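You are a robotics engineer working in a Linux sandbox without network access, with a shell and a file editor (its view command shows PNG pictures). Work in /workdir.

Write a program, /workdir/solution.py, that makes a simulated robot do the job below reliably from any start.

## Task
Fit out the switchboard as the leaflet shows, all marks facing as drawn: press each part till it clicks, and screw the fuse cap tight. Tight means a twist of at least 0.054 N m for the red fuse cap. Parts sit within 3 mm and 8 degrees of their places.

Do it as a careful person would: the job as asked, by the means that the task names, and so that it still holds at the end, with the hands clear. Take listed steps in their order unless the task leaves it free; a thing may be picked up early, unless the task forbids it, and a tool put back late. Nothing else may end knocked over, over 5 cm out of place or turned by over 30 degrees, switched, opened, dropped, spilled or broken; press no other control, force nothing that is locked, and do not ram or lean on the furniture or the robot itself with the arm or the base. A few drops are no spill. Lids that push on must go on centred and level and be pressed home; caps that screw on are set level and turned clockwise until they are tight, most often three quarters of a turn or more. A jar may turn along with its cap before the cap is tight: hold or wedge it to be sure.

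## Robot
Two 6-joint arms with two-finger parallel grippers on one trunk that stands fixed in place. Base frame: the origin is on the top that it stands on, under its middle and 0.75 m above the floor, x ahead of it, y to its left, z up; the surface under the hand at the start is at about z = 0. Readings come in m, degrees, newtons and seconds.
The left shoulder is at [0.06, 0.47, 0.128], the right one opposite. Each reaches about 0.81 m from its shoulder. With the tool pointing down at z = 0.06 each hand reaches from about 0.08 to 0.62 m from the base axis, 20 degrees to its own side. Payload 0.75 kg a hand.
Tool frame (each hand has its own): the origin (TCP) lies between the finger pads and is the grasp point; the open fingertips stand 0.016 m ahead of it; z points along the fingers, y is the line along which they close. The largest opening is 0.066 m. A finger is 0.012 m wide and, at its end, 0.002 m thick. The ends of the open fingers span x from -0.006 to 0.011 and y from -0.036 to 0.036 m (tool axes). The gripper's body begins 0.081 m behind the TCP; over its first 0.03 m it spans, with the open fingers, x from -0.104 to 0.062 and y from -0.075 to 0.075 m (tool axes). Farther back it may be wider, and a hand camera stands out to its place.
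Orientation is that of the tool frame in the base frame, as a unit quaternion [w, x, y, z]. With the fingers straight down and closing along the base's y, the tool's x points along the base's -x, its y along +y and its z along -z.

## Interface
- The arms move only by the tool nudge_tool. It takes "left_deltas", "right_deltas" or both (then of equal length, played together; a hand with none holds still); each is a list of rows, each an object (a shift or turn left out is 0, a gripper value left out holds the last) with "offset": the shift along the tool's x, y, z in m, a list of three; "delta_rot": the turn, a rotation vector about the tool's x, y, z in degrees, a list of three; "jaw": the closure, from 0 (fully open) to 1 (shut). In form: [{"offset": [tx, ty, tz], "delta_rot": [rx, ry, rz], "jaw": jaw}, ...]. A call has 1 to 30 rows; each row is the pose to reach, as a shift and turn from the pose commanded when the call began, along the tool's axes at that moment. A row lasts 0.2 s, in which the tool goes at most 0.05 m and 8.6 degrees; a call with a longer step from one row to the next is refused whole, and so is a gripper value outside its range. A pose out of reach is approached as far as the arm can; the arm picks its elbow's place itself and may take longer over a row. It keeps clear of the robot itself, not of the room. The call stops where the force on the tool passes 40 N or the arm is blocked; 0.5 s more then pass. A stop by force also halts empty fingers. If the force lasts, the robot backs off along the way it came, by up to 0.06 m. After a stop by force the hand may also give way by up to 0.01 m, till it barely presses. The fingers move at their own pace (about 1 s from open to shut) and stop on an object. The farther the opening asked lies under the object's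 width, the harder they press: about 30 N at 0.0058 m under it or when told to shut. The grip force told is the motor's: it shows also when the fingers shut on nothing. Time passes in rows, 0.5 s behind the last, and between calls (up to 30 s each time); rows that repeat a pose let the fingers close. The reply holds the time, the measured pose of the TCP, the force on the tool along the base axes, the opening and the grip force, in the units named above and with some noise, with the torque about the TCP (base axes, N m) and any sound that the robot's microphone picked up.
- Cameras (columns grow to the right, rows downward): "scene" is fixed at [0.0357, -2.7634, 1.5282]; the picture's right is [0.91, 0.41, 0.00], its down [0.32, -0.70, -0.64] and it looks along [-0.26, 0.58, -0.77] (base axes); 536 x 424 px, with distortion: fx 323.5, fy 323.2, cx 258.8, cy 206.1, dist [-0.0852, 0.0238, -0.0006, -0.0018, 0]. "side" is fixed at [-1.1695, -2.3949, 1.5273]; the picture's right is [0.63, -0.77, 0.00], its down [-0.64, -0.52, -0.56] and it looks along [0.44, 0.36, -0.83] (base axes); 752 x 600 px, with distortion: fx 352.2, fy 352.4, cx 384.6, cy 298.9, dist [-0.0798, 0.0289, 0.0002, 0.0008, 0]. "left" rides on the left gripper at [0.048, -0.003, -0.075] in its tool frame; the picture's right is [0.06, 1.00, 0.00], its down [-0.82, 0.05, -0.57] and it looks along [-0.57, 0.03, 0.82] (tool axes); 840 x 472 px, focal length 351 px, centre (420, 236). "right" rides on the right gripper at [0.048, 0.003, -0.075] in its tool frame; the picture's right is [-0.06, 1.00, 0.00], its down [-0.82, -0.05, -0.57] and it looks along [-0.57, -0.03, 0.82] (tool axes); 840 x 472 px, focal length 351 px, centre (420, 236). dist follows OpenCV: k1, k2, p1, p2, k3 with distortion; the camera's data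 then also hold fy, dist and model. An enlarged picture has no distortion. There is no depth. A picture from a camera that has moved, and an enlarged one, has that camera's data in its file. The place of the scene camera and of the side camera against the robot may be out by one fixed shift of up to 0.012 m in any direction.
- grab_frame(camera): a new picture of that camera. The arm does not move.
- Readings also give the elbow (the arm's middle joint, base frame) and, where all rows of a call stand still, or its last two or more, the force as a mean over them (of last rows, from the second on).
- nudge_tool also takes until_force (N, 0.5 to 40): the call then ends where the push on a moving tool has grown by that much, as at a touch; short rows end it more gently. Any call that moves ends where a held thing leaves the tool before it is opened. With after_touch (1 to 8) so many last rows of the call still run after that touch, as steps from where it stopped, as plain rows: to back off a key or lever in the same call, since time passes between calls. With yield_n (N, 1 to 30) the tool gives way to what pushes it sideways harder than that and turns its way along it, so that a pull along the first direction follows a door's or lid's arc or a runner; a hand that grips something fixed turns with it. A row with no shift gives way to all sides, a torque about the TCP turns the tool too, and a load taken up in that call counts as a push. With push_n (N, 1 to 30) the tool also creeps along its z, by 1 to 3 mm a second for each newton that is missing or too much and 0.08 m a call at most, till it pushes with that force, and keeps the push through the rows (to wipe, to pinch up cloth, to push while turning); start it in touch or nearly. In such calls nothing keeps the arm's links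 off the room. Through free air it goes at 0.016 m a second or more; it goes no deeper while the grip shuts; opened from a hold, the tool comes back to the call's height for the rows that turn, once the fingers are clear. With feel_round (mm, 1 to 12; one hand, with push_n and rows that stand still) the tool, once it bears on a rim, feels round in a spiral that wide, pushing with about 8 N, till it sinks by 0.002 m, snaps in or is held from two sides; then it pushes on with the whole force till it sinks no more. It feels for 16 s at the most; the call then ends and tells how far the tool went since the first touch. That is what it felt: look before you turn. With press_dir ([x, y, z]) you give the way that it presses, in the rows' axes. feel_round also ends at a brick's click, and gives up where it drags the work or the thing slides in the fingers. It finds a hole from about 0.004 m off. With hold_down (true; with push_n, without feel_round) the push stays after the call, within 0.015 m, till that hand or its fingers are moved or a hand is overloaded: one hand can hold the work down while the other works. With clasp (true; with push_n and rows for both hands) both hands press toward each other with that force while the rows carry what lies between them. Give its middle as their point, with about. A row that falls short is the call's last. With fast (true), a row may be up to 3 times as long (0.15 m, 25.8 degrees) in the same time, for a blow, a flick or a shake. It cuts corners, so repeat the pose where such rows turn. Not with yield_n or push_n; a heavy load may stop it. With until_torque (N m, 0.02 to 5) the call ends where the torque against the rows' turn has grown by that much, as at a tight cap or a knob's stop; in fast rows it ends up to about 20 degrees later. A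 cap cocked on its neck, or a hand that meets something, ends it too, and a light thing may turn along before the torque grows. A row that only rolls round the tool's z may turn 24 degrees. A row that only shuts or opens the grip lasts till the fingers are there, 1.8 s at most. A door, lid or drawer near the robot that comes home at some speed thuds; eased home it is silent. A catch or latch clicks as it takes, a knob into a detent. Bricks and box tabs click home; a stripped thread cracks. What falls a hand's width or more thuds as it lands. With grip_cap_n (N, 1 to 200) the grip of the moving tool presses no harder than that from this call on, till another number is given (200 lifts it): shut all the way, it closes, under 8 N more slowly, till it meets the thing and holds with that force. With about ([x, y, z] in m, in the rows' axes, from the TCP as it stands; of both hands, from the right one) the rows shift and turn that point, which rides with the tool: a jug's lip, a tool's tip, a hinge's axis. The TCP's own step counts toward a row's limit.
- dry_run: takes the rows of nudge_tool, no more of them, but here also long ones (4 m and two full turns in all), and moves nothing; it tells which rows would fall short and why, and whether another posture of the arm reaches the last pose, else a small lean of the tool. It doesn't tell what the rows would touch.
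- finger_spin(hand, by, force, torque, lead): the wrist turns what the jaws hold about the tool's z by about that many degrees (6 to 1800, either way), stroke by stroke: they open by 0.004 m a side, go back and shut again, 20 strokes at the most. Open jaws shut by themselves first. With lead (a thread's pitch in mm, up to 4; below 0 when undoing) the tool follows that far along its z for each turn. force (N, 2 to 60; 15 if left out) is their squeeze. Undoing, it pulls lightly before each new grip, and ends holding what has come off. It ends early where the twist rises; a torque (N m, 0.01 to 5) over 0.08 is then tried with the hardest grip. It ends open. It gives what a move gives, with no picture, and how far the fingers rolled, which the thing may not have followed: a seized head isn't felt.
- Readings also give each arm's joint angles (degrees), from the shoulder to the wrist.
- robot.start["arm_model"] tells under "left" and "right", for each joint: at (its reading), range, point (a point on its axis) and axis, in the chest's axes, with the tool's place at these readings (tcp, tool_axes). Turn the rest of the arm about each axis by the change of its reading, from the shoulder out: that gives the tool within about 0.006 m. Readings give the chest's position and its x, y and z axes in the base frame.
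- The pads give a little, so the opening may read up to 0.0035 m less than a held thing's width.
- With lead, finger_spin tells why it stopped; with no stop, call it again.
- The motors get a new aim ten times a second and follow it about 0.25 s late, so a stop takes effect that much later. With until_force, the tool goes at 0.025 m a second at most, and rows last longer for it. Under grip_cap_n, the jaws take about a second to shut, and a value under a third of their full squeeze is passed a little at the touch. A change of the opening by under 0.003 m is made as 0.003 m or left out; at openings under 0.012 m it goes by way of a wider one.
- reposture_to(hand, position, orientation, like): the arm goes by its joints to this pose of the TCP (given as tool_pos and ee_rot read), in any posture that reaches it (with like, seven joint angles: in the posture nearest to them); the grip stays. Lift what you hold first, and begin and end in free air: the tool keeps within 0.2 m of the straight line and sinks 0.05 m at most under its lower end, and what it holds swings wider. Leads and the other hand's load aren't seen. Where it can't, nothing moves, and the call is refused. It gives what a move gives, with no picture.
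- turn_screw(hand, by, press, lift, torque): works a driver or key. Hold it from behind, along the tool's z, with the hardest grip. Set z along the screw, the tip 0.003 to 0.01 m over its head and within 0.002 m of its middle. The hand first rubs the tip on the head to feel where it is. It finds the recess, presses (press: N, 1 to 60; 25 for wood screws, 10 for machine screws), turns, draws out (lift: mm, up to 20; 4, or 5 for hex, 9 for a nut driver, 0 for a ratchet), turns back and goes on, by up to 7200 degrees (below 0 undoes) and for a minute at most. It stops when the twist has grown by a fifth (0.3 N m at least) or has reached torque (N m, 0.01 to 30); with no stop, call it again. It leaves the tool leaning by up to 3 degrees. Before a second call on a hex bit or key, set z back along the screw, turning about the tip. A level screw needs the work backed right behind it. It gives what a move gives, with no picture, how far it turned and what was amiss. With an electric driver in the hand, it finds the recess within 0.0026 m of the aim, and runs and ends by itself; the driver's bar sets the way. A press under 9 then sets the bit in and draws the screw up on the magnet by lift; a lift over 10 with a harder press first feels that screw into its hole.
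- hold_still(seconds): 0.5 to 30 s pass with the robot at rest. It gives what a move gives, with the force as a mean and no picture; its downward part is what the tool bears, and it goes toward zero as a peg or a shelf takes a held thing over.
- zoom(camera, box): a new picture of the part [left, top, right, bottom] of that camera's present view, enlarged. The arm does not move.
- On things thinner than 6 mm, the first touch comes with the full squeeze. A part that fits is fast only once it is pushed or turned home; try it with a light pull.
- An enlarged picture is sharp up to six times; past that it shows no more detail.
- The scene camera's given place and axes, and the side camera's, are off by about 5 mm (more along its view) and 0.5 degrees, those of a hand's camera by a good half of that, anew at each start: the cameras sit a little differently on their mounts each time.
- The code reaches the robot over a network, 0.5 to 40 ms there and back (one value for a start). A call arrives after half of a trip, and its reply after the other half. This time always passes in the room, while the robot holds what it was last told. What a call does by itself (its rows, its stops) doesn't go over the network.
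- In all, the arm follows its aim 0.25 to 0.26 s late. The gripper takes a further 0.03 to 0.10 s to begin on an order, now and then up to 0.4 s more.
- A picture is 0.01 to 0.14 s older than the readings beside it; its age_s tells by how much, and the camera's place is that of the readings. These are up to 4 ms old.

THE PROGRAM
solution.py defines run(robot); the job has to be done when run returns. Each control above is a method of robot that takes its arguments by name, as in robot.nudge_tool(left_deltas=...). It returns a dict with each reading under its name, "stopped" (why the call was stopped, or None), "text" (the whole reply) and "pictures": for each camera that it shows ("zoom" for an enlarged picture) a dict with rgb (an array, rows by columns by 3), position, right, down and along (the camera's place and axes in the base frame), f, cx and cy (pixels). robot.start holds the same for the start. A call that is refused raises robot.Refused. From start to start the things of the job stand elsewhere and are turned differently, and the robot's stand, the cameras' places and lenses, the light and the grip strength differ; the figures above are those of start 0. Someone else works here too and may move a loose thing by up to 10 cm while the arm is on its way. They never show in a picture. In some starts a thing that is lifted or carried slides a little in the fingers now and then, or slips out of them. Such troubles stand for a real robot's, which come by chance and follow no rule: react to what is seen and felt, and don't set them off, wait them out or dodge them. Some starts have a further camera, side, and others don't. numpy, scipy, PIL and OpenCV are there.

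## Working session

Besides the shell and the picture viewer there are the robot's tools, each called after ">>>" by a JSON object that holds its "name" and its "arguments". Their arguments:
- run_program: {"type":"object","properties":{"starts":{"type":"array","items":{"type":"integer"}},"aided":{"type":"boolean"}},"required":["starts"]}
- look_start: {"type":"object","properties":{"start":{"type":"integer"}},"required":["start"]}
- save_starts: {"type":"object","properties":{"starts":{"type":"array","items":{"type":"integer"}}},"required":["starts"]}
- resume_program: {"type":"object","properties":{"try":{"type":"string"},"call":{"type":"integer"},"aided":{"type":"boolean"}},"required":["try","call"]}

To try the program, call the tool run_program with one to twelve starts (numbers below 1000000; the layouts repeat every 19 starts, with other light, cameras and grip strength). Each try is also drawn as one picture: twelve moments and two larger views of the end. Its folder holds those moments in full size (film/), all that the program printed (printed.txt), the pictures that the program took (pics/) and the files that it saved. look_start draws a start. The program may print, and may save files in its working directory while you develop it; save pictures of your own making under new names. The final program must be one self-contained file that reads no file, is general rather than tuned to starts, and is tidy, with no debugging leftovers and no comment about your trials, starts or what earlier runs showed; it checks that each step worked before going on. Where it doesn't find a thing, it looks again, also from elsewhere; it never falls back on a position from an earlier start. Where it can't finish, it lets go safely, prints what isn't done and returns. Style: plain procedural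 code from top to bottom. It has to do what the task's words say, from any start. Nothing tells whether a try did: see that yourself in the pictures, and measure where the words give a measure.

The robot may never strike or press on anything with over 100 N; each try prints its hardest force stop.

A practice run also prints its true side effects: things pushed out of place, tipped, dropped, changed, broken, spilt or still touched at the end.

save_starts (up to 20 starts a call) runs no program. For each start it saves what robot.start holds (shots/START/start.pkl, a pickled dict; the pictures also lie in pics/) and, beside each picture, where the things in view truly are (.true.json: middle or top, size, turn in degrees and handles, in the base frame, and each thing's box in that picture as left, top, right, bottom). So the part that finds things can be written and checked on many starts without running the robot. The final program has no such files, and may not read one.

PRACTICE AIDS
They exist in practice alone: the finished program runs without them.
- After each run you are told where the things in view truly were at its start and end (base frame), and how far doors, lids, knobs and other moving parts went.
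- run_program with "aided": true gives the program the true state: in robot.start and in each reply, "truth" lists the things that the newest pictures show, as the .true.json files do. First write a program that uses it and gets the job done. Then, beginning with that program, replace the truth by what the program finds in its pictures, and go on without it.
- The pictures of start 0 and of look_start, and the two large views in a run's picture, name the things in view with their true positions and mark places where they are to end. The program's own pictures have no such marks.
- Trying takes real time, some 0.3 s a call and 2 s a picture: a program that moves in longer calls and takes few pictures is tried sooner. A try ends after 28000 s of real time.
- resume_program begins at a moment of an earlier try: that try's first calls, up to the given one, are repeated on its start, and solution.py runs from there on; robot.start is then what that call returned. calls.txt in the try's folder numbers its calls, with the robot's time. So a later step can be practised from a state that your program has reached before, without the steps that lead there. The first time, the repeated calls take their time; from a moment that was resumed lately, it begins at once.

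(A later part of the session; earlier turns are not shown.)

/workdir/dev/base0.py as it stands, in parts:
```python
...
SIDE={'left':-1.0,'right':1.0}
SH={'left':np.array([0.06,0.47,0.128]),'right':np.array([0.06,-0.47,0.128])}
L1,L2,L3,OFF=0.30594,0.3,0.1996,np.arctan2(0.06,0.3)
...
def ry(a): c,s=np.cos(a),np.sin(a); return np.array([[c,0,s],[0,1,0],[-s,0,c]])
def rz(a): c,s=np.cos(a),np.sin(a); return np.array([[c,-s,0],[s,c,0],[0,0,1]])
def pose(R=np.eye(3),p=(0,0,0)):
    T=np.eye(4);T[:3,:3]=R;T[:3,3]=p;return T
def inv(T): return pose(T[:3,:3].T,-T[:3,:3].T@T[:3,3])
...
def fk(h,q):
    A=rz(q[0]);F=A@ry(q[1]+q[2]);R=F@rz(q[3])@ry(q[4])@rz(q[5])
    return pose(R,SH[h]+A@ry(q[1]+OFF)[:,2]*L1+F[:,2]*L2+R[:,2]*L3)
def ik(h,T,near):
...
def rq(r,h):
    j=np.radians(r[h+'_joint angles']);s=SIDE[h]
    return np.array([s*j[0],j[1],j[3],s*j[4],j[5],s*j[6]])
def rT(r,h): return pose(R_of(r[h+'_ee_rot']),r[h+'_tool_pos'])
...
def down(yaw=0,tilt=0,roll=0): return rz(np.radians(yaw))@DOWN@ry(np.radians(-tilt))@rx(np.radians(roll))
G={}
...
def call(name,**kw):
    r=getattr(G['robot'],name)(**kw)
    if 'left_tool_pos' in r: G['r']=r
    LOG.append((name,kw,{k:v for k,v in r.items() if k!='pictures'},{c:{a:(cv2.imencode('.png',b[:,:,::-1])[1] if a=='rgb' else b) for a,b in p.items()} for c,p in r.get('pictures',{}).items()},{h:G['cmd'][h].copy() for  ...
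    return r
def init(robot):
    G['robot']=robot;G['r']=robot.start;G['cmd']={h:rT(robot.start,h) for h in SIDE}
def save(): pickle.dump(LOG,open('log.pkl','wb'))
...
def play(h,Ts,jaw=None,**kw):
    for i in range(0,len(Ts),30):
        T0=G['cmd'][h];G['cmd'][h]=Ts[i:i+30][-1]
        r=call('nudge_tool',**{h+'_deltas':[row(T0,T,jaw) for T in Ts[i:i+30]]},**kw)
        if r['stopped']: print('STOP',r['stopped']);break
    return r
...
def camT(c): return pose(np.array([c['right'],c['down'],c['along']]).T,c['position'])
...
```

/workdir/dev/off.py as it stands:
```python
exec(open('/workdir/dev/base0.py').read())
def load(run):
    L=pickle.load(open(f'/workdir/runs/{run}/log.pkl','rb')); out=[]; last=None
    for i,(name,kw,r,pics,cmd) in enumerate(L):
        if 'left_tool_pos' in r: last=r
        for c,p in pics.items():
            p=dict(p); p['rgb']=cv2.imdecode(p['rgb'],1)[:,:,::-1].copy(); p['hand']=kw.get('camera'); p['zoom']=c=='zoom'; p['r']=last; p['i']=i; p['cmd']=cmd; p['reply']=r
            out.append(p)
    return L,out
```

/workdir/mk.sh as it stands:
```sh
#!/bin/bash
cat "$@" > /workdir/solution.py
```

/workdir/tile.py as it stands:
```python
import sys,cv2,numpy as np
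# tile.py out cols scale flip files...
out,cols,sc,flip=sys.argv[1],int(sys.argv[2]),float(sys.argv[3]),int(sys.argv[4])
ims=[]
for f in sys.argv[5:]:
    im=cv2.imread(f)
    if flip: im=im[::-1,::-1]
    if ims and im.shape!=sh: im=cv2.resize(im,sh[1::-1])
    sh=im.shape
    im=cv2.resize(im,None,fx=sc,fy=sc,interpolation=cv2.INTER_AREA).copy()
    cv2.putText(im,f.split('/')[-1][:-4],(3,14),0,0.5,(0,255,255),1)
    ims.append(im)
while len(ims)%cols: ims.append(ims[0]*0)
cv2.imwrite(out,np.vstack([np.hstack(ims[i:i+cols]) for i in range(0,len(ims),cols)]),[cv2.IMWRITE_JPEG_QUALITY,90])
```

View /workdir/v/a.jpg

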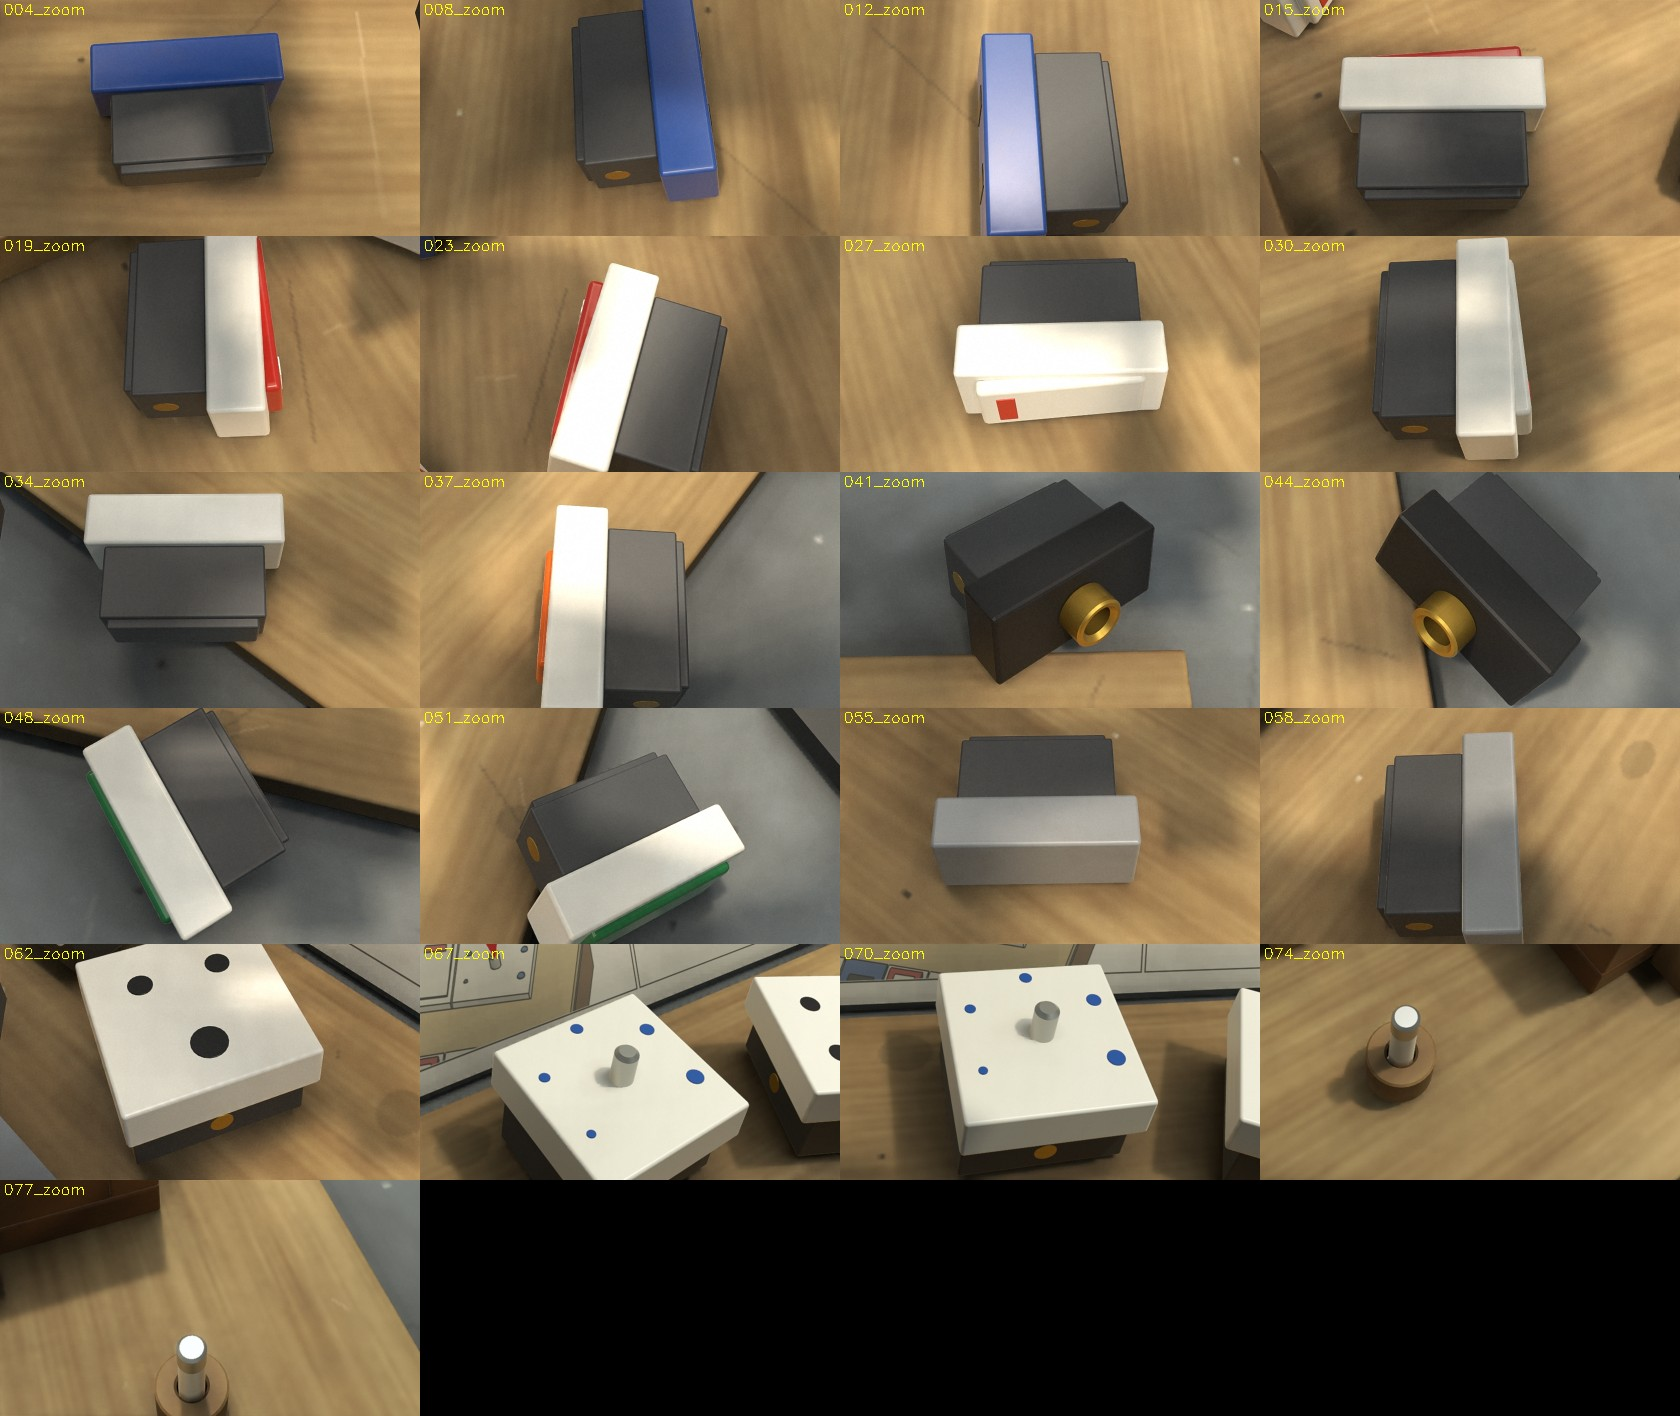

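```bash
cd /workdir; python3 tile.py v/a.jpg 2 1 1 runs/003_start0/pics/0{06,10,15,18,23,29}_zoom.png; ls pics | head; ls runs/004_start0
```

```text
calls.txt
film
film.png
log.pkl
pics
printed.txt
solution.py
```

View /workdir/v/a.jpg

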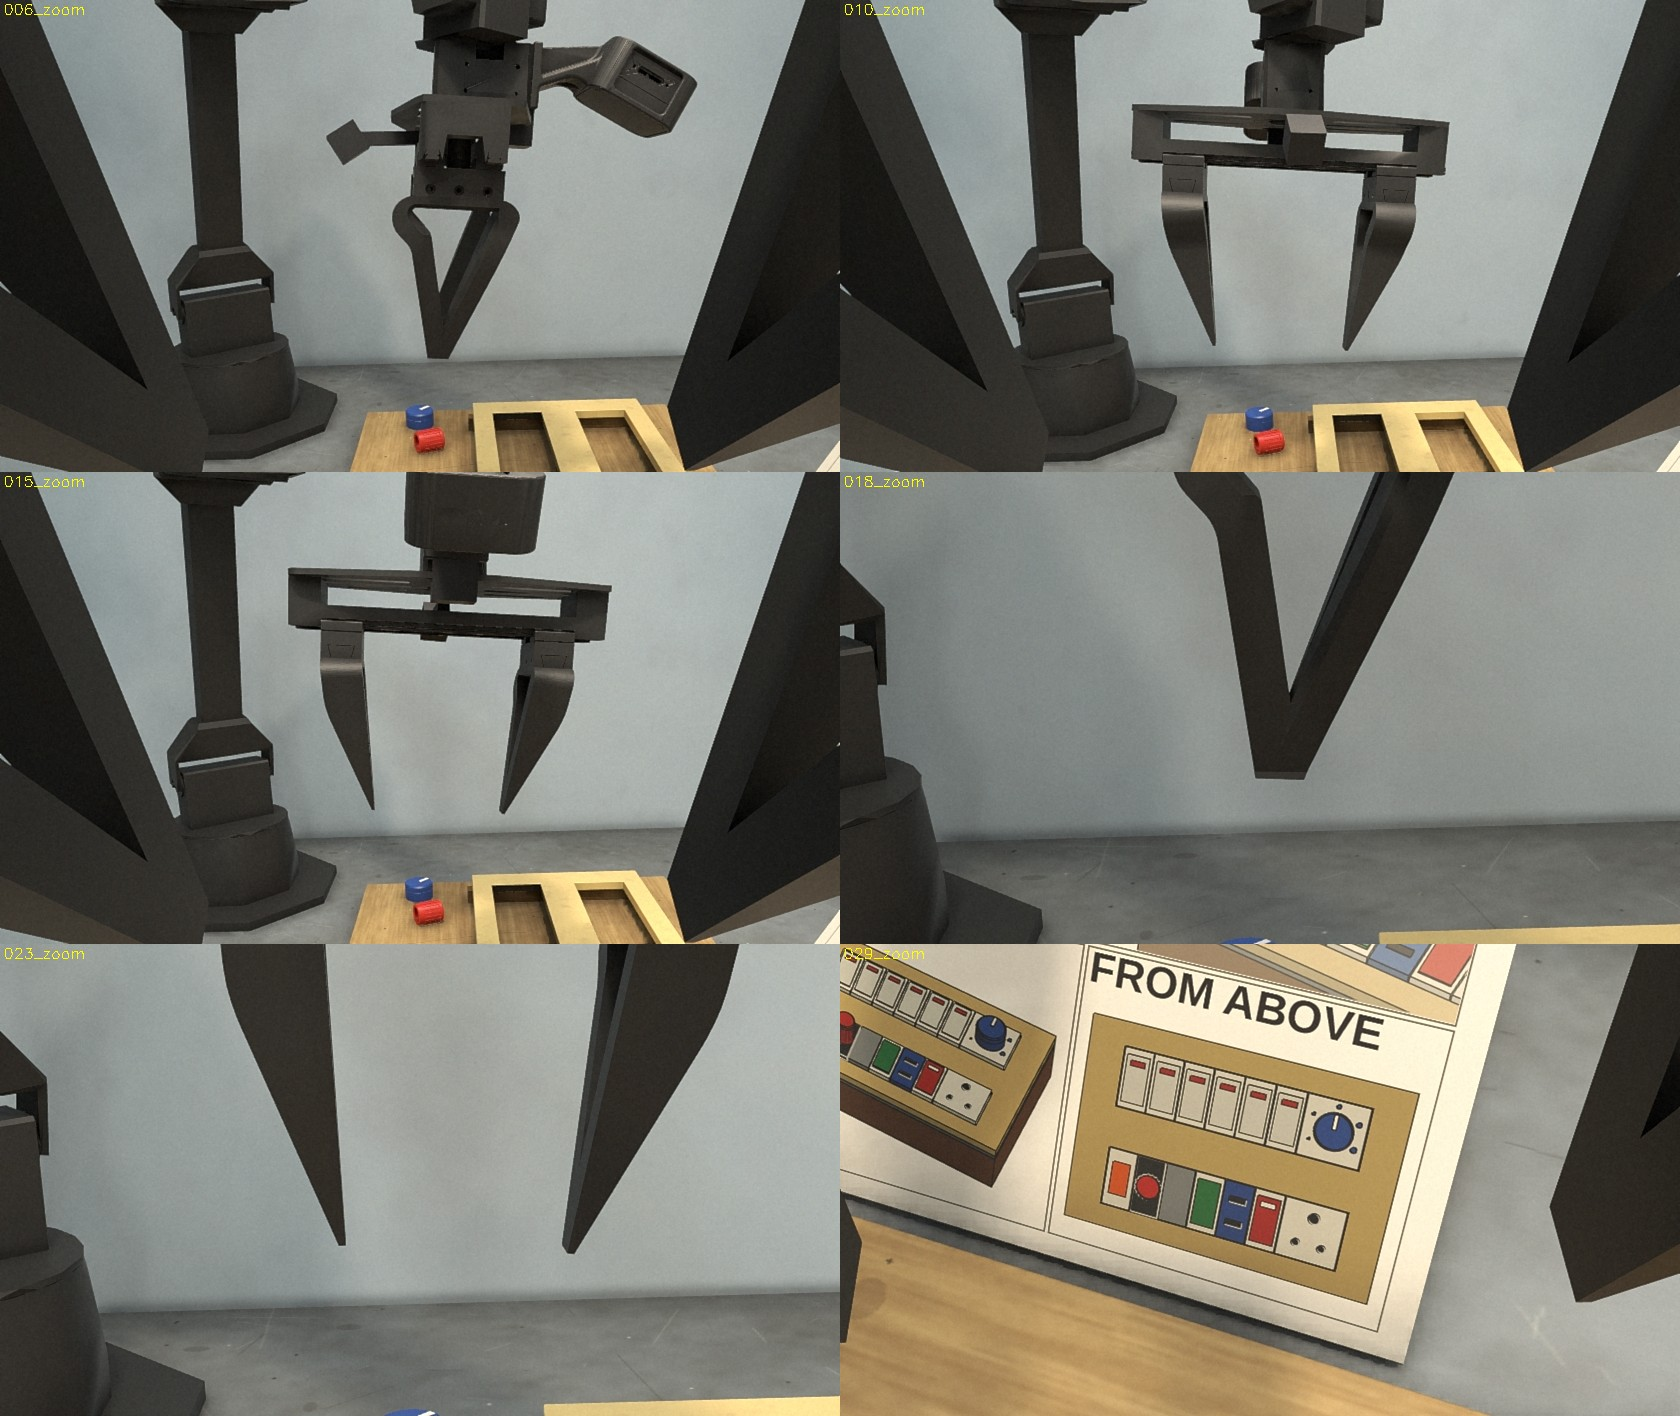

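```bash
cd /workdir; cat > dev/t8.py <<'E'
exec(open('/workdir/dev/off.py').read())
def frames(h,q):
    A=rz(q[0]);U=A@ry(q[1]+OFF);F=A@ry(q[1]+q[2]);W=F@rz(q[3]);Hn=W@ry(q[4]);R=Hn@rz(q[5])
    e=SH[h]+U[:,2]*L1;w=e+F[:,2]*L2
    return np.array([SH[h],SH[h],e,w,w,w]),np.array([A[:,2],A[:,1],A[:,1],F[:,2],W[:,1],R[:,2]]),R
def jac(h,q):
    P,A,R=frames(h,q);p=fk(h,q)[:3,3]
    return np.vstack([np.cross(A,p-P).T,A.T])
L,_=load('008_start0');h='right'
T=pose(down(80,0),[0.33,-0.1,0.13]);q0=ik(h,T,np.zeros(6))
for i,(name,kw,r,p,cmd) in enumerate(L[:66]):
    q=ik(h,rT(r,h),q0);qc=ik(h,cmd[h],q0);tau=jac(h,q).T@np.r_[r[h+'_ft_force'],r[h+'_moment']]
    print(i,np.degrees(qc-q0).round(1)[[1,2,4]],np.degrees(q-q0).round(2),tau.round(2),((np.array(r[h+'_tool_pos'])-cmd[h][:3,3])*1e3).round(1))
print(L[5][2]['text'])
E
python3 dev/t8.py
```

```text
Traceback (most recent call last):
  File "/workdir/dev/t8.py", line 9, in <module>
    L,_=load('008_start0');h='right'
        ~~~~^^^^^^^^^^^^^^
  File "<string>", line 3, in load
FileNotFoundError: [Errno 2] No such file or directory: '/workdir/runs/008_start0/log.pkl'
```

```bash
cd /workdir; cat > dev/e6.py <<'E'
def quat(R): q=Rot.from_matrix(R).as_quat();return [float(q[3]),float(q[0]),float(q[1]),float(q[2])]
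def rep(h,T):
    G['cmd'][h]=T
    return call('reposture_to',hand=h,position=[float(x) for x in T[:3,3]],orientation=quat(T[:3,:3]))
def run(robot):
    init(robot);h='right';T=pose(down(80,0),[0.33,-0.1,0.13]);rep(h,T);q0=ik(h,T,np.zeros(6))
    for d in np.eye(3):
        play(h,[pose(p=-0.01*d)@T]*3);play(h,[T]*3)
        for k in range(20): play(h,[pose(p=0.0003*k*d)@T]*3)
    for d in np.eye(3):
        Rr=lambda a:T@pose(Rot.from_rotvec(np.radians(a)*d).as_matrix())
        play(h,[Rr(-3)]*3);play(h,[T]*3)
        for k in range(20): play(h,[Rr(0.1*k)]*3)
    save()
E
./mk.sh dev/base0.py dev/e6.py
```

```text
(no output)
```

>>> {"name": "run_program", "arguments": {"starts": [0]}}

```text
start 0: the program ran to its end; ended at 150 s after 133 calls; force stops 0; side effects: none; picture: runs/009_start0/film.png
truly, at the start (base frame, m): ceramic fuse link middle [0.264, 0.185, 0.028], turned -90.0 degrees; white switch middle [0.483, -0.247, 0.023], turned -61.0 degrees; white switch middle [0.38, -0.336, 0.023], turned 68.0 degrees; white switch middle [0.456, -0.447, 0.018], turned -107.0 degrees; white switch middle [0.292, -0.426, 0.023], turned -15.0 degrees; white switch middle [0.417, -0.149, 0.023], turned 34.0 degrees; white switch middle [0.539, -0.312, 0.011], turned 2.0 degrees; fan regulator middle [0.479, 0.06, 0.032], turned -88.0 degrees; orange pilot lamp middle [0.208, -0.245, 0.023], turned -143.0 degrees; black fuse holder middle [0.53, -0.399, 0.017], turned 0.0 degrees; grey blank middle [0.316, -0.227, 0.023], turned 36.0 degrees; green bell push middle [0.188, -0.367, 0.018], turned -165.0 degrees; blue charging port middle [0.394, -0.231, 0.023], turned -176.0 degrees; red switch middle [0.352, -0.161, 0.023],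 turned 154.0 degrees; three-pin outlet middle [0.462, -0.01, 0.027], turned 155.0 degrees; gold cover frame middle [0.394, 0.295, 0.03], turned -90.0 degrees
truly, at the end (base frame, m): ceramic fuse link middle [0.264, 0.185, 0.028], turned -90.0 degrees; white switch middle [0.483, -0.247, 0.023], turned -61.0 degrees; white switch middle [0.38, -0.336, 0.023], turned 68.0 degrees; white switch middle [0.456, -0.447, 0.018], turned -107.0 degrees; white switch middle [0.292, -0.426, 0.023], turned -15.0 degrees; white switch middle [0.417, -0.149, 0.023], turned 34.0 degrees; white switch middle [0.539, -0.312, 0.011], turned 2.0 degrees; fan regulator middle [0.479, 0.06, 0.032], turned -88.0 degrees; orange pilot lamp middle [0.208, -0.245, 0.023], turned -143.0 degrees; black fuse holder middle [0.53, -0.399, 0.017], turned 0.0 degrees; grey blank middle [0.316, -0.227, 0.023], turned 36.0 degrees; green bell push middle [0.188, -0.367, 0.018], turned -165.0 degrees; blue charging port middle [0.394, -0.231, 0.023], turned -176.0 degrees; red switch middle [0.352, -0.161, 0.023], turned 154.0 degrees; three-pin outlet middle [0.462, -0.01, 0.027], turned 155.0 degrees; gold cover frame middle [0.394, 0.295, 0.03], turned -90.0 degrees
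```

```bash
cd /workdir; sed -i 's/008_start0/009_start0/; s/L\[:66\]/L/' dev/t8.py; sed -i 's/^    print(i,np.*/    if i%22>1 or i%22==0: print(i,np.degrees(q-q0).round(2),tau.round(2),((np.array(r[h+"_tool_pos"])-T[:3,3])*1e3).round(1),Rot.from_matrix(T[:3,:3].T@rT(r,h)[:3,:3]).as_rotvec(degrees=True).round(1))/' dev/t8.py; python3 dev/t8.py | sed 's/  */ /g' | awk 'NR<=63 || (NR>63 && NR%2==0)'
```

```text
0 [-0.3 0.41 0.19 -0.17 0.16 0.44] [-0.15 -0.87 -0.55 -0.09 0.07 0.01] [ 1.6 -2.9 -4.2] [-0.2 0.7 0.7]
2 [ 0.36 0.62 0.46 -0.14 0.25 0.37] [0.14 0.48 1.73 0.04 1.06 0.04] [-3.7 -1. -7.3] [-0.5 1.3 -0. ]
3 [ 0.35 0.66 0.39 -0.14 0.29 0.35] [-0.09 0.38 1.64 -0.01 1.04 0.07] [-3.5 -0.9 -7.2] [-0.5 1.3 -0. ]
4 [ 0.31 0.73 0.29 -0.14 0.31 0.24] [0.04 0.58 2.17 0.07 1.35 0.05] [-3. -0.8 -7.3] [-0.5 1.3 -0.1]
5 [ 0.29 0.77 0.23 -0.14 0.34 0.22] [0.29 0.29 0.58 0.06 0.35 0.01] [-2.8 -0.7 -7.3] [-0.5 1.3 -0.1]
6 [ 0.26 0.88 0.1 -0.17 0.25 0.2 ] [ 0.18 -0.25 -0.29 0.08 -0.04 0.07] [-2. -0.2 -7.5] [-0.4 1.2 -0.1]
7 [ 0.25 0.87 0.14 -0.17 0.22 0.19] [ 0.53 -0.38 -0.37 0.22 -0.07 0.05] [-2. -0.3 -7.6] [-0.4 1.2 -0.1]
8 [ 0.21 0.87 0.15 -0.17 0.2 0.15] [ 0.18 -0.36 0.43 0.11 0.54 0.07] [-1.7 -0.5 -7.7] [-0.4 1.2 -0.1]
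9 [ 0.11 0.84 0.21 -0.06 0.14 0.02] [ 0.3 -0.53 0.1 0.14 0.35 0.05] [-1.4 -0.8 -7.8] [-0.5 1.1 -0.1]
10 [ 0. 0.85 0.23 -0.06 0.11 -0.08] [ 0.25 -0.11 0.76 0.1 0.68 0.07] [-0.7 -1.3 -8. ] [-0.5 1.1 -0.1]
11 [-0.01 0.87 0.22 -0.06 0.11 -0.02] [0.53 0.21 0.91 0.26 0.61 0.04] [-0.6 -1.3 -8. ] [-0.5 1.1 -0. ]
12 [-0.02 0.88 0.21 -0.06 0.1 -0.03] [0.11 0.02 0.65 0.03 0.5 0.03] [-0.5 -1.3 -8.1] [-0.5 1.1 -0. ]
13 [-0.03 0.89 0.19 -0.06 0.11 -0.04] [0.05 0.35 1.03 0. 0.63 0.04] [-0.4 -1.3 -8.1] [-0.5 1.1 -0. ]
14 [-0.06 0.98 0.25 -0.03 0.07 -0.07] [0.08 0.92 2.12 0.07 1.19 0.08] [-0.4 -1.5 -9.1] [-0.5 1.2 -0. ]
15 [-0.06 1.01 0.21 -0.03 0.09 -0.07] [0.39 0.25 1.3 0.2 0.84 0.09] [-0.3 -1.4 -9.1] [-0.5 1.2 -0. ]
16 [-0.08 1.03 0.16 -0.03 0.12 -0.09] [0.21 0.58 1.71 0.1 0.99 0.06] [-0.1 -1.4 -9. ] [-0.5 1.2 -0. ]
17 [-0.13 1.16 -0.14 -0.01 0.4 -0.23] [0.4 0.15 2. 0.14 1.41 0.03] [ 0.4 -1.3 -8.5] [-0.6 1.3 -0.1]
18 [-0.15 1.19 -0.22 -0.01 0.44 -0.24] [0.13 0.71 1.85 0.04 1.04 0.06] [ 0.6 -1.2 -8.4] [-0.6 1.3 -0.1]
19 [-0.16 1.23 -0.29 -0.01 0.48 -0.18] [0.5 0.49 2.04 0.21 1.3 0.04] [ 0.8 -1.1 -8.3] [-0.6 1.3 -0. ]
20 [-0.17 1.26 -0.24 -0.01 0.4 -0.19] [0.11 0.48 1.83 0.08 1.17 0.05] [ 0.9 -1.1 -8.8] [-0.6 1.3 -0. ]
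21 [-0.18 1.35 -0.27 -0.01 0.34 -0.28] [0.37 0.53 2.09 0.21 1.34 0.11] [ 1.2 -0.9 -9.4] [-0.6 1.3 -0.1]
22 [-0.2 1.39 -0.33 -0.01 0.36 -0.29] [-0.05 0.55 1.77 -0.01 1.07 0.05] [ 1.4 -0.8 -9.4] [-0.6 1.3 -0.1]
24 [-0.33 0.5 0.89 -0.04 -0.08 -0.19] [-0.07 0.51 1.94 -0.09 1.21 -0.06] [ 0. -4.7 -8.5] [-0.5 1.2 0.1]
25 [-0.32 0.52 0.83 -0.04 -0.05 -0.17] [-0.34 0.71 1.91 -0.15 1.08 -0.05] [ 0. -4.5 -8.4] [-0.5 1.2 0.1]
26 [-0.32 0.69 0.83 -0.01 -0.1 -0.17] [-0.34 0.5 1.91 -0.24 1.22 -0.08] [ 0. -4.3 -9.7] [-0.6 1.3 0.1]
27 [-0.31 0.77 0.57 -0.01 0.08 -0.17] [-0.02 0.61 2.01 -0.07 1.23 -0.07] [ 0.3 -3.8 -9. ] [-0.6 1.3 0.1]
28 [-0.29 0.73 0.6 -0.04 -0.03 -0.14] [-0.43 0.46 1.82 -0.24 1.11 -0.07] [ 0.4 -3.6 -8.9] [-0.5 1.2 0.1]
29 [-0.28 0.76 0.55 -0.04 -0.01 -0.13] [-0.85 0.17 1.22 -0.35 0.86 -0.03] [ 0.4 -3.4 -8.9] [-0.5 1.2 0.1]
30 [-0.17 0.79 0.53 -0.03 -0.01 -0.03] [-0.09 0.55 1.68 -0.11 1. -0.07] [-0.2 -2.8 -9. ] [-0.5 1.2 0.1]
31 [-0.16 0.82 0.46 -0.03 0.02 -0.01] [-0.77 0.28 1.74 -0.41 1.17 -0.08] [-0.2 -2.6 -8.9] [-0.5 1.2 0.1]
32 [-0.15 0.92 0.19 -0.01 0.3 -0.01] [ 0.06 0.74 2.19 -0.05 1.27 -0.07] [-0.2 -2.3 -8.3] [-0.6 1.3 0.1]
33 [-0.11 1.17 -0.08 -0. 0.33 0.12] [-0.2 0.5 2.13 -0.11 1.36 -0.08] [ 0.2 -1.2 -8.9] [-0.6 1.3 0.2]
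34 [-0.09 1.19 -0.14 -0. 0.36 0.05] [-0.51 0.72 2.01 -0.29 1.19 -0.04] [ 0.2 -1. -8.8] [-0.6 1.3 0.1]
35 [-0.08 1.18 -0.13 -0. 0.37 0.06] [ 0.07 0.3 1.44 -0.04 0.93 -0.08] [ 0.1 -1. -8.7] [-0.6 1.3 0.1]
36 [-0.1 1.23 -0.29 -0. 0.48 0.04] [-0.11 0.32 1.9 -0.13 1.28 -0.08] [ 0.4 -0.8 -8.3] [-0.6 1.3 0.1]
37 [-0.09 1.31 -0.32 -0. 0.43 0.05] [-0.09 0.4 1.64 -0.04 1.07 -0.02] [ 0.5 -0.5 -8.8] [-0.6 1.3 0.1]
38 [-0.07 1.34 -0.37 -0. 0.45 0.07] [-0.33 0.8 2.04 -0.22 1.2 -0.07] [ 0.5 -0.3 -8.8] [-0.6 1.3 0.1]
39 [-0.06 1.37 -0.43 -0. 0.48 0.08] [-0.14 0.57 1.93 -0.12 1.2 -0.05] [ 0.5 -0.1 -8.7] [-0.6 1.3 0.1]
40 [-0.05 1.38 -0.47 -0. 0.51 0.09] [-0.71 0.44 1.43 -0.38 0.86 -0.08] [ 0.5 0. -8.6] [-0.6 1.3 0.1]
41 [-0.03 1.38 -0.49 -0. 0.53 0.11] [ 0.19 0.84 1.95 0.05 1.04 -0.08] [ 0.4 0.1 -8.5] [-0.6 1.3 0.1]
42 [ 0.07 1.43 -0.7 0. 0.68 0.29] [-0.52 0.3 1.9 -0.29 1.28 -0.04] [ 0. 0.9 -7.9] [-0.6 1.3 0.2]
43 [ 0.08 1.46 -0.76 -0. 0.71 0.22] [-0.11 0.46 1.98 -0.1 1.28 -0.07] [ 0. 1.1 -7.8] [-0.6 1.3 0.1]
44 [ 0.15 1.59 -0.94 -0.03 0.66 0.38] [-0.03 0.29 1.82 -0.09 1.22 -0.09] [ 0.2 2.2 -7.9] [-0.5 1.2 0.2]
46 [0.16 1.64 0.45 0. 0.28 0.3 ] [0.25 1.44 1.32 0.13 0.27 0.04] [ -2.9 -1.8 -15.3] [-1. 2.1 0.1]
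47 [0.16 1.65 0.37 0. 0.34 0.3 ] [0.07 0.89 1.1 0.07 0.37 0.05] [ -2.8 -1.7 -15. ] [-1. 2.1 0.1]
48 [ 0.19 1.58 0.4 -0.11 0.41 0.28] [-0.15 1.26 1.4 -0.03 0.42 0.07] [ -2.9 -2.1 -14.6] [-0.9 2.2 0.1]
49 [ 0.15 1.5 0.33 -0.05 0.31 0.3 ] [-0.27 0.4 0.18 -0.11 -0.1 -0. ] [ -2.4 -1.6 -13.6] [-0.9 1.9 0.1]
50 [ 0.15 1.51 0.25 -0.05 0.38 0.3 ] [-0.09 0.8 0.39 -0.06 -0.07 0.02] [ -2.3 -1.5 -13.3] [-0.9 1.9 0.1]
51 [ 0.15 1.52 0.2 -0.05 0.42 0.3 ] [ 0.04 0.45 -0.01 0.03 -0.2 0.03] [ -2.3 -1.4 -13.1] [-0.9 1.9 0.1]
52 [ 0.16 1.58 0.09 -0.05 0.47 0.32] [ 0.11 0.33 -0.23 0.04 -0.39 0.03] [ -2.2 -1.1 -13. ] [-0.9 1.9 0.1]
53 [ 0.16 1.57 0.07 -0.05 0.51 0.32] [ 0.5 0.65 0.38 0.23 -0.05 0.02] [ -2.2 -1.1 -12.8] [-0.9 1.9 0.1]
54 [ 0.17 1.57 0.02 -0.05 0.55 0.32] [-0.08 0.47 -0.2 -0.01 -0.44 0.01] [ -2.2 -1. -12.6] [-0.9 1.9 0.1]
55 [0.14 1.47 0.15 0.03 0.38 0.27] [ 0.02 0.52 -0.44 0.04 -0.63 0.03] [ -2.2 -1. -12.5] [-0.9 1.8 0.1]
56 [0.13 1.49 0.13 0.03 0.38 0.26] [-0.05 0.51 -0.63 -0.03 -0.77 0.02] [ -2.1 -1. -12.5] [-0.9 1.8 0.1]
57 [0.12 1.47 0.14 0.03 0.39 0.25] [-0.28 0.64 -0.47 -0.08 -0.69 0.04] [ -2.1 -1.1 -12.4] [-0.9 1.8 0.1]
58 [0.13 1.45 0.14 0.03 0.42 0.26] [ 0.04 0.54 -0.32 0.03 -0.61 0.02] [ -2.2 -1.1 -12.2] [-0.9 1.8 0.1]
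59 [ 0.13 1.4 0.09 -0.03 0.75 0.27] [0.21 0.6 0.77 0.08 0.25 0. ] [ -2.6 -2. -11.6] [-1. 2. 0.1]
60 [ 0.14 1.36 0.11 -0.05 0.68 0.29] [ 0.15 0.67 -0.26 0.05 -0.5 0.01] [ -2.5 -1.8 -11.3] [-0.9 1.9 0.1]
61 [ 0.14 1.35 0.09 -0.05 0.69 0.29] [-0.17 0.38 -0.05 -0.1 -0.21 -0.01] [ -2.5 -1.8 -11.2] [-0.9 1.9 0.1]
62 [ 0.17 1.37 0.06 -0.05 0.71 0.32] [-0.09 0.77 0.08 -0.05 -0.35 0.02] [ -2.6 -1.6 -11.2] [-0.9 1.9 0.1]
63 [ 0.17 1.36 0.02 -0.05 0.76 0.32] [ 0.06 0.42 -0.25 0.01 -0.41 0.03] [ -2.6 -1.6 -10.9] [-0.9 1.9 0.1]
64 [ 0.17 1.38 -0.05 -0.05 0.81 0.32] [ 0.08 0.49 -0.18 0. -0.42 0.02] [ -2.5 -1.5 -10.7] [-0.9 1.9 0.1]
65 [ 0.18 1.38 -0.07 -0.05 0.83 0.33] [-0.31 0.76 0.13 -0.12 -0.32 0.05] [ -2.6 -1.4 -10.6] [-0.9 1.9 0.1]
66 [ 0.12 1.31 -0.01 0.09 0.93 0.24] [-0.25 0.72 0.52 -0.13 0. 0.02] [ -2.9 -1.9 -10.3] [-1. 2. 0.1]
69 [-0.23 1.45 -0.13 0.27 0.27 -0.15] [-0.63 -0.78 -1.91 -0.3 -1.09 -0.08] [ 0.5 -0.9 -10.9] [-0.9 1.3 0.1]
71 [-0.18 1.37 0.27 -0.09 -0.08 0.06] [-0.04 0.01 -0.93 0.02 -0.75 -0.01] [ 0.8 -1.9 -12.3] [-0.6 1.4 0.2]
73 [-0.16 1.34 0.3 -0.09 -0.08 -0. ] [-0.23 -0.48 -1.28 -0.09 -0.77 -0.03] [ 0.6 -1.9 -12.2] [-0.6 1.4 0.1]
75 [-0.04 1.32 0.52 -0.51 -0.53 0.3 ] [-0.08 0.05 -1.43 -0.05 -1.08 -0.03] [ 1.3 -1.7 -13.2] [-0.1 1.4 0.2]
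77 [ 0.06 1.3 0.53 -0.51 -0.52 0.47] [ 0.04 -0.02 -1.21 0.06 -0.9 -0.01] [ 0.6 -1.3 -13.1] [-0.1 1.4 0.3]
79 [ 0.07 1.26 0.59 -0.51 -0.55 0.41] [-0.45 -0.2 -1.57 -0.2 -1.08 -0.04] [ 0.4 -1.4 -13.1] [-0.1 1.4 0.2]
81 [ 0.29 1.22 0.81 -1.02 -0.83 0.9 ] [ 0.06 -0.24 -1.74 0.03 -1.18 -0.01] [ 0.4 -1.4 -13.9] [0.4 1.5 0.4]
83 [ 0.3 1.21 0.82 -1.01 -0.82 0.91] [-0.11 -0.31 -1.31 -0.02 -0.81 -0.07] [ 0.3 -1.4 -13.8] [0.4 1.5 0.4]
85 [ 0.41 1.2 0.97 -1.56 -1.18 0.98] [-0.11 0.05 -1.01 -0.03 -0.83 -0.03] [ 1.4 -1.5 -14.5] [0.9 1.5 0.2]
87 [ 0.45 1.17 0.98 -1.56 -1.16 0.93] [-0.21 0.07 -0.85 -0.06 -0.71 -0. ] [ 1.1 -1.4 -14.3] [0.9 1.5 0.1]
90 [-0.15 0.47 0.91 0.31 -0.16 -0.07] [ 0.42 1.03 2.17 0.21 1.12 -0.07] [-2. -3. -8.4] [-0.8 1. 0.1]
92 [-0.11 0.53 0.78 0.22 0.05 -0.02] [0.06 0.47 1.54 0.06 0.94 0.02] [-2.1 -3.1 -8.2] [-0.8 1.1 0.1]
94 [-0.12 0.71 0.52 0.25 0.24 -0.03] [-0.02 0.3 1.63 -0.01 1.07 -0. ] [-1.8 -2.7 -8.3] [-0.9 1.2 0.1]
96 [-0.05 1.01 0.08 -0.26 0.74 -0.03] [-0.37 -0.09 1.08 -0.1 0.86 -0.04] [-0.7 -3.2 -8.4] [-0.6 1.8 -0. ]
98 [-0.03 1.06 0.02 -0.26 0.75 -0. ] [ 0.16 0.49 1.72 0.1 1.05 -0.03] [-0.7 -2.9 -8.5] [-0.6 1.8 -0. ]
100 [-0.02 1.05 0.04 -0.26 0.75 0.17] [ 0.18 0.57 1.17 0.14 0.59 -0.02] [-0.8 -2.9 -8.5] [-0.6 1.8 0.1]
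102 [-0.03 1.16 -0.15 -0.2 1.05 -0.02] [-0.14 -0.04 0.61 -0.01 0.49 -0.01] [-1. -3. -8.4] [-0.7 1.9 -0. ]
104 [-0.05 1.35 -0.35 -0.6 1.38 0.2 ] [-0.41 0.26 1.53 -0.14 1.02 -0.03] [ 0. -4.1 -8.9] [-0.5 2.4 0.1]
106 [ 0. 1.58 -0.84 -0.68 1.79 0.19] [-0.34 0.49 2.04 -0.12 1.3 -0.04] [ 0.4 -3.4 -8.2] [-0.5 2.6 0.1]
108 [ 0.04 1.65 -0.89 -0.64 1.88 0.55] [-0.13 0.16 1.12 -0.08 0.76 -0.04] [ 0. -3.2 -8.5] [-0.6 2.7 0.4]
110 [ 0.01 1.67 -0.91 -0.54 1.86 0.33] [-0.07 0.07 0.5 -0.05 0.33 -0.03] [ 0. -3. -8.5] [-0.7 2.6 0.2]
113 [ 0.05 1.66 -0.04 -0.01 0.26 -0.54] [-0.18 0.27 -0.57 -0.16 -0.63 -0.08] [ -0.8 -0.5 -13.1] [-0.8 1.7 -0.6]
115 [ 0.04 1.64 -0.04 -0.01 0.28 -0.55] [ 0.22 0.55 -0.45 0. -0.66 -0.07] [ -0.8 -0.6 -12.9] [-0.8 1.7 -0.6]
117 [ 0.05 1.59 0.03 -0.09 0.41 0.05] [ 0.3 0.32 0.06 0.05 -0.14 -0.07] [ -1.1 -1.3 -12.8] [-0.8 1.9 -0. ]
119 [ 0.05 1.6 -0.03 -0.09 0.46 0.21] [ 0.06 0.04 -0.92 -0.07 -0.71 -0.06] [ -1. -1.2 -12.6] [-0.8 1.9 0.1]
121 [ 0.06 1.52 0.06 -0.11 0.34 0.47] [ 0.36 0.33 -0.34 0.07 -0.41 -0.09] [ -1. -1.2 -12.4] [-0.7 1.8 0.4]
123 [ 0.07 1.47 0.13 -0.14 0.2 0.65] [ 0.06 0.05 -0.66 -0.04 -0.51 -0.06] [ -0.9 -1.1 -12.4] [-0.7 1.7 0.6]
125 [ 0.07 1.46 0.14 -0.13 0.21 1.13] [ 0.16 0.17 -0.29 0.03 -0.34 -0.07] [ -1. -1.1 -12.3] [-0.7 1.7 1. ]
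127 [ 0.1 1.43 0.09 -0.12 0.3 1.32] [ 0.09 0.17 -0.43 -0.05 -0.41 -0.08] [ -1.2 -1. -11.8] [-0.7 1.7 1.2]
129 [ 0.05 1.47 -0.01 -0.01 0.32 1.34] [ 0.1 -0.55 -1.32 -0.03 -0.72 -0.08] [ -1. -0.7 -11.7] [-0.8 1.6 1.3]
131 [ 0.09 1.4 0.34 -0.03 -0.07 1.7 ] [-0.15 -0.19 -1.75 -0.11 -1.21 -0.05] [ -1.3 -0.8 -12.9] [-0.7 1.5 1.6]
time_s: 7.2
left_ee_rot: [-0.007, 0.003, 1.0, 0.009]
left_mean force: [-0.53, -0.31, 0.25]
left_gripper_width: 0.066
left_joint angles: [53.7, 27.1, 0.0, 50.3, 0.1, 103.9, 53.4]
right_tool_pos: [0.3272, -0.1007, 0.1227]
right_ft_force: [-1.4, -0.8, -0.5]
right_moment: [-0.09, -0.03, -0.01]
right_finger_force: 0.1
right_elbow: [0.1581, -0.335, 0.3841]
chest position: [-0.0, 0.0001, 0.1278]
```

```bash
cd /workdir
cat > dev/t9.py <<'E'
exec(open('/workdir/dev/off.py').read())
L,P=load('004_start0')
for h in SIDE:
    d=[(np.array(p['r'][h+'_tool_pos'])-fk(h,rq(p['r'],h))[:3,3]) for p in P if p['hand']==h and not p['zoom']]
    print(h,np.mean(d,0)*1e3,np.std(d,0)*1e3)
    Ms=np.array([inv(rT(p['r'],h))@camT(p) for p in P if p['hand']==h and not p['zoom']])
    print(Ms.mean(0),Ms[:,:3,3].std(0)*1e3)
    ps=[p for p in P if p['hand']==h and not p['zoom']]
    A=np.vstack([np.c_[rT(p['r'],h)[:3,:3],np.eye(3)] for p in ps]);b=np.concatenate([np.array(p['position'])-p['r'][h+'_tool_pos'] for p in ps]);s=np.linalg.lstsq(A,b,rcond=None)[0];print(s*1e3,(A@s-b).std()*1e3)
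print(P[0].keys(),P[0]['position'],P[0]['right'],P[0]['reply'],L[0][2].keys())
import pickle
s=pickle.load(open('shots/0/start.pkl','rb'));print(s['arm_model']['left'])
for k in range(0,19,2):
    s=pickle.load(open(f'shots/{k}/start.pkl','rb'));print(s['left_tool_pos'],s['right_tool_pos'],s['chest position'])
E
python3 dev/t9.py; cat runs/004_start0/calls.txt | cut -c1-100 | head -8; cat runs/009_start0/calls.txt | cut -c1-100 | head -4
```

```text
left [-0.1041  0.3186  0.1552] [0.3461 0.2425 0.3476]
[[ 0.059  -0.8164 -0.5744  0.0476]
 [ 0.9983  0.0481  0.0341 -0.0034]
 [-0.0002 -0.5754  0.8179 -0.0757]
 [ 0.      0.      0.      1.    ]] [0.7371 0.6218 0.2665]
[ 47.5987  -2.857  -75.4109  -0.335   -1.0412   0.3149] 0.1596382963917327
right [-0.2039 -0.2611 -0.021 ] [0.2475 0.2409 0.3018]
[[-0.0604 -0.8164 -0.5743  0.0476]
 [ 0.9982 -0.0493 -0.0348  0.0029]
 [ 0.0001 -0.5754  0.8179 -0.0751]
 [ 0.      0.      0.      1.    ]] [0.1782 0.1722 0.1582]
[ 47.6044   2.8558 -75.2809   0.0707   0.0926  -0.2203] 0.16059672348974863
dict_keys(['position', 'right', 'down', 'along', 'f', 'cx', 'cy', 'age_s', 'rgb', 'hand', 'zoom', 'r', 'i', 'cmd', 'reply']) [ 0.3293 -0.2229  0.1866] [0.0618 0.9981 0.0061] {'stopped': None, 'text': 'taken', 'taken': ''} dict_keys(['stopped', 'text', 'time_s', 'left_tool_pos', 'left_ee_rot', 'left_ft_force', 'left_mean force', 'left_moment', 'left_gripper_width', 'left_finger_force', 'left_joint angles', 'left_elbow', 'right_tool_pos', 'right_ee_rot', 'right_ft_force', 'right_mean force', 'right_moment', 'right_gripper_width', 'right_finger_force', 'right_joint angles', 'right_elbow', "left joints allow a turn about the tool's z of", 'chest position', 'chest axes'])
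{'at': [53.76, 27.06, 0.0, 50.3, -0.03, 103.96, 53.36], 'range': [[-175.0, 175.0], [-104.0, 70.0], [0.0, 0.0], [2.0, 178.0], [-175.0, 175.0], [-105.0, 126.0], [-175.0, 175.0]], 'point': [[0.06, 0.47, -0.048], [0.06, 0.47, 0.0], [0.06, 0.47, 0.0], [0.172, 0.3171, 0.2401], [0.2874, 0.1598, 0.2839], [0.3451, 0.0811, 0.3057], [0.3437, 0.083, 0.201]], 'axis': [[0.0, 0.0, -1.0], [0.8065, 0.5912, 0.0], [0.0, 0.0, 0.0], [0.8065, 0.5912, 0.0], [-0.5769, 0.787, -0.2188], [0.8065, 0.5913, 0.0006], [0.0132, -0.0189, 0.9997]], 'slides': [False, False, False, False, False, False, False], 'tcp': [0.3425, 0.0848, 0.1061], 'tool_axes': [[-0.9999, 0.006, 0.0125], [0.0062, 0.9998, 0.0188], [-0.0124, 0.0189, -0.9997]]}
[0.3425, 0.0849, 0.2341] [0.357, -0.2168, 0.2357] [-0.0, 0.0001, 0.1278]
[0.3049, 0.1786, 0.2353] [0.3465, -0.0578, 0.2332] [0.0, -0.0, 0.128]
[0.348, 0.0548, 0.2331] [0.2848, -0.2102, 0.2842] [0.0001, 0.0, 0.1281]
[0.3272, 0.1322, 0.2347] [0.3249, -0.1355, 0.234] [0.0001, -0.0001, 0.1282]
[0.2847, 0.052, 0.2788] [0.382, -0.2833, 0.2358] [-0.0001, 0.0001, 0.128]
[0.3414, 0.0889, 0.2332] [0.3464, -0.2342, 0.2588] [0.0, -0.0001, 0.1279]
[0.3456, 0.0683, 0.2338] [0.3181, -0.1529, 0.2792] [0.0002, 0.0, 0.128]
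[0.3263, 0.1358, 0.2345] [0.2674, -0.1076, 0.2868] [0.0001, -0.0, 0.1279]
[0.2697, 0.1041, 0.2806] [0.3004, -0.1869, 0.3002] [-0.0001, 0.0001, 0.128]
[0.3293, 0.1285, 0.2728] [0.3179, -0.1529, 0.2349] [0.0, -0.0001, 0.1279]
1 2.6 s nudge_tool
2 4.9 s nudge_tool
3 4.9 s grab_frame
4 5.0 s zoom
5 8.7 s nudge_tool
6 8.7 s grab_frame
7 8.8 s zoom
8 14.7 s nudge_tool
1 1.6 s reposture_to
2 2.8 s nudge_tool
3 3.9 s nudge_tool
4 5.0 s nudge_tool
```

```bash
cd /workdir; ls runs/004_start0/film; python3 -c "
import cv2,glob
f=sorted(glob.glob('runs/004_start0/film/*'));print(cv2.imread(f[0]).shape, cv2.imread('runs/004_start0/film.png').shape)"
```

```text
00_0s.png
01_22s.png
02_40s.png
03_63s.png
04_83s.png
05_102s.png
06_116s.png
07_141s.png
08_169s.png
09_207s.png
10_246s.png
11_282s.png
(400, 640, 3) (1000, 1280, 3)
```

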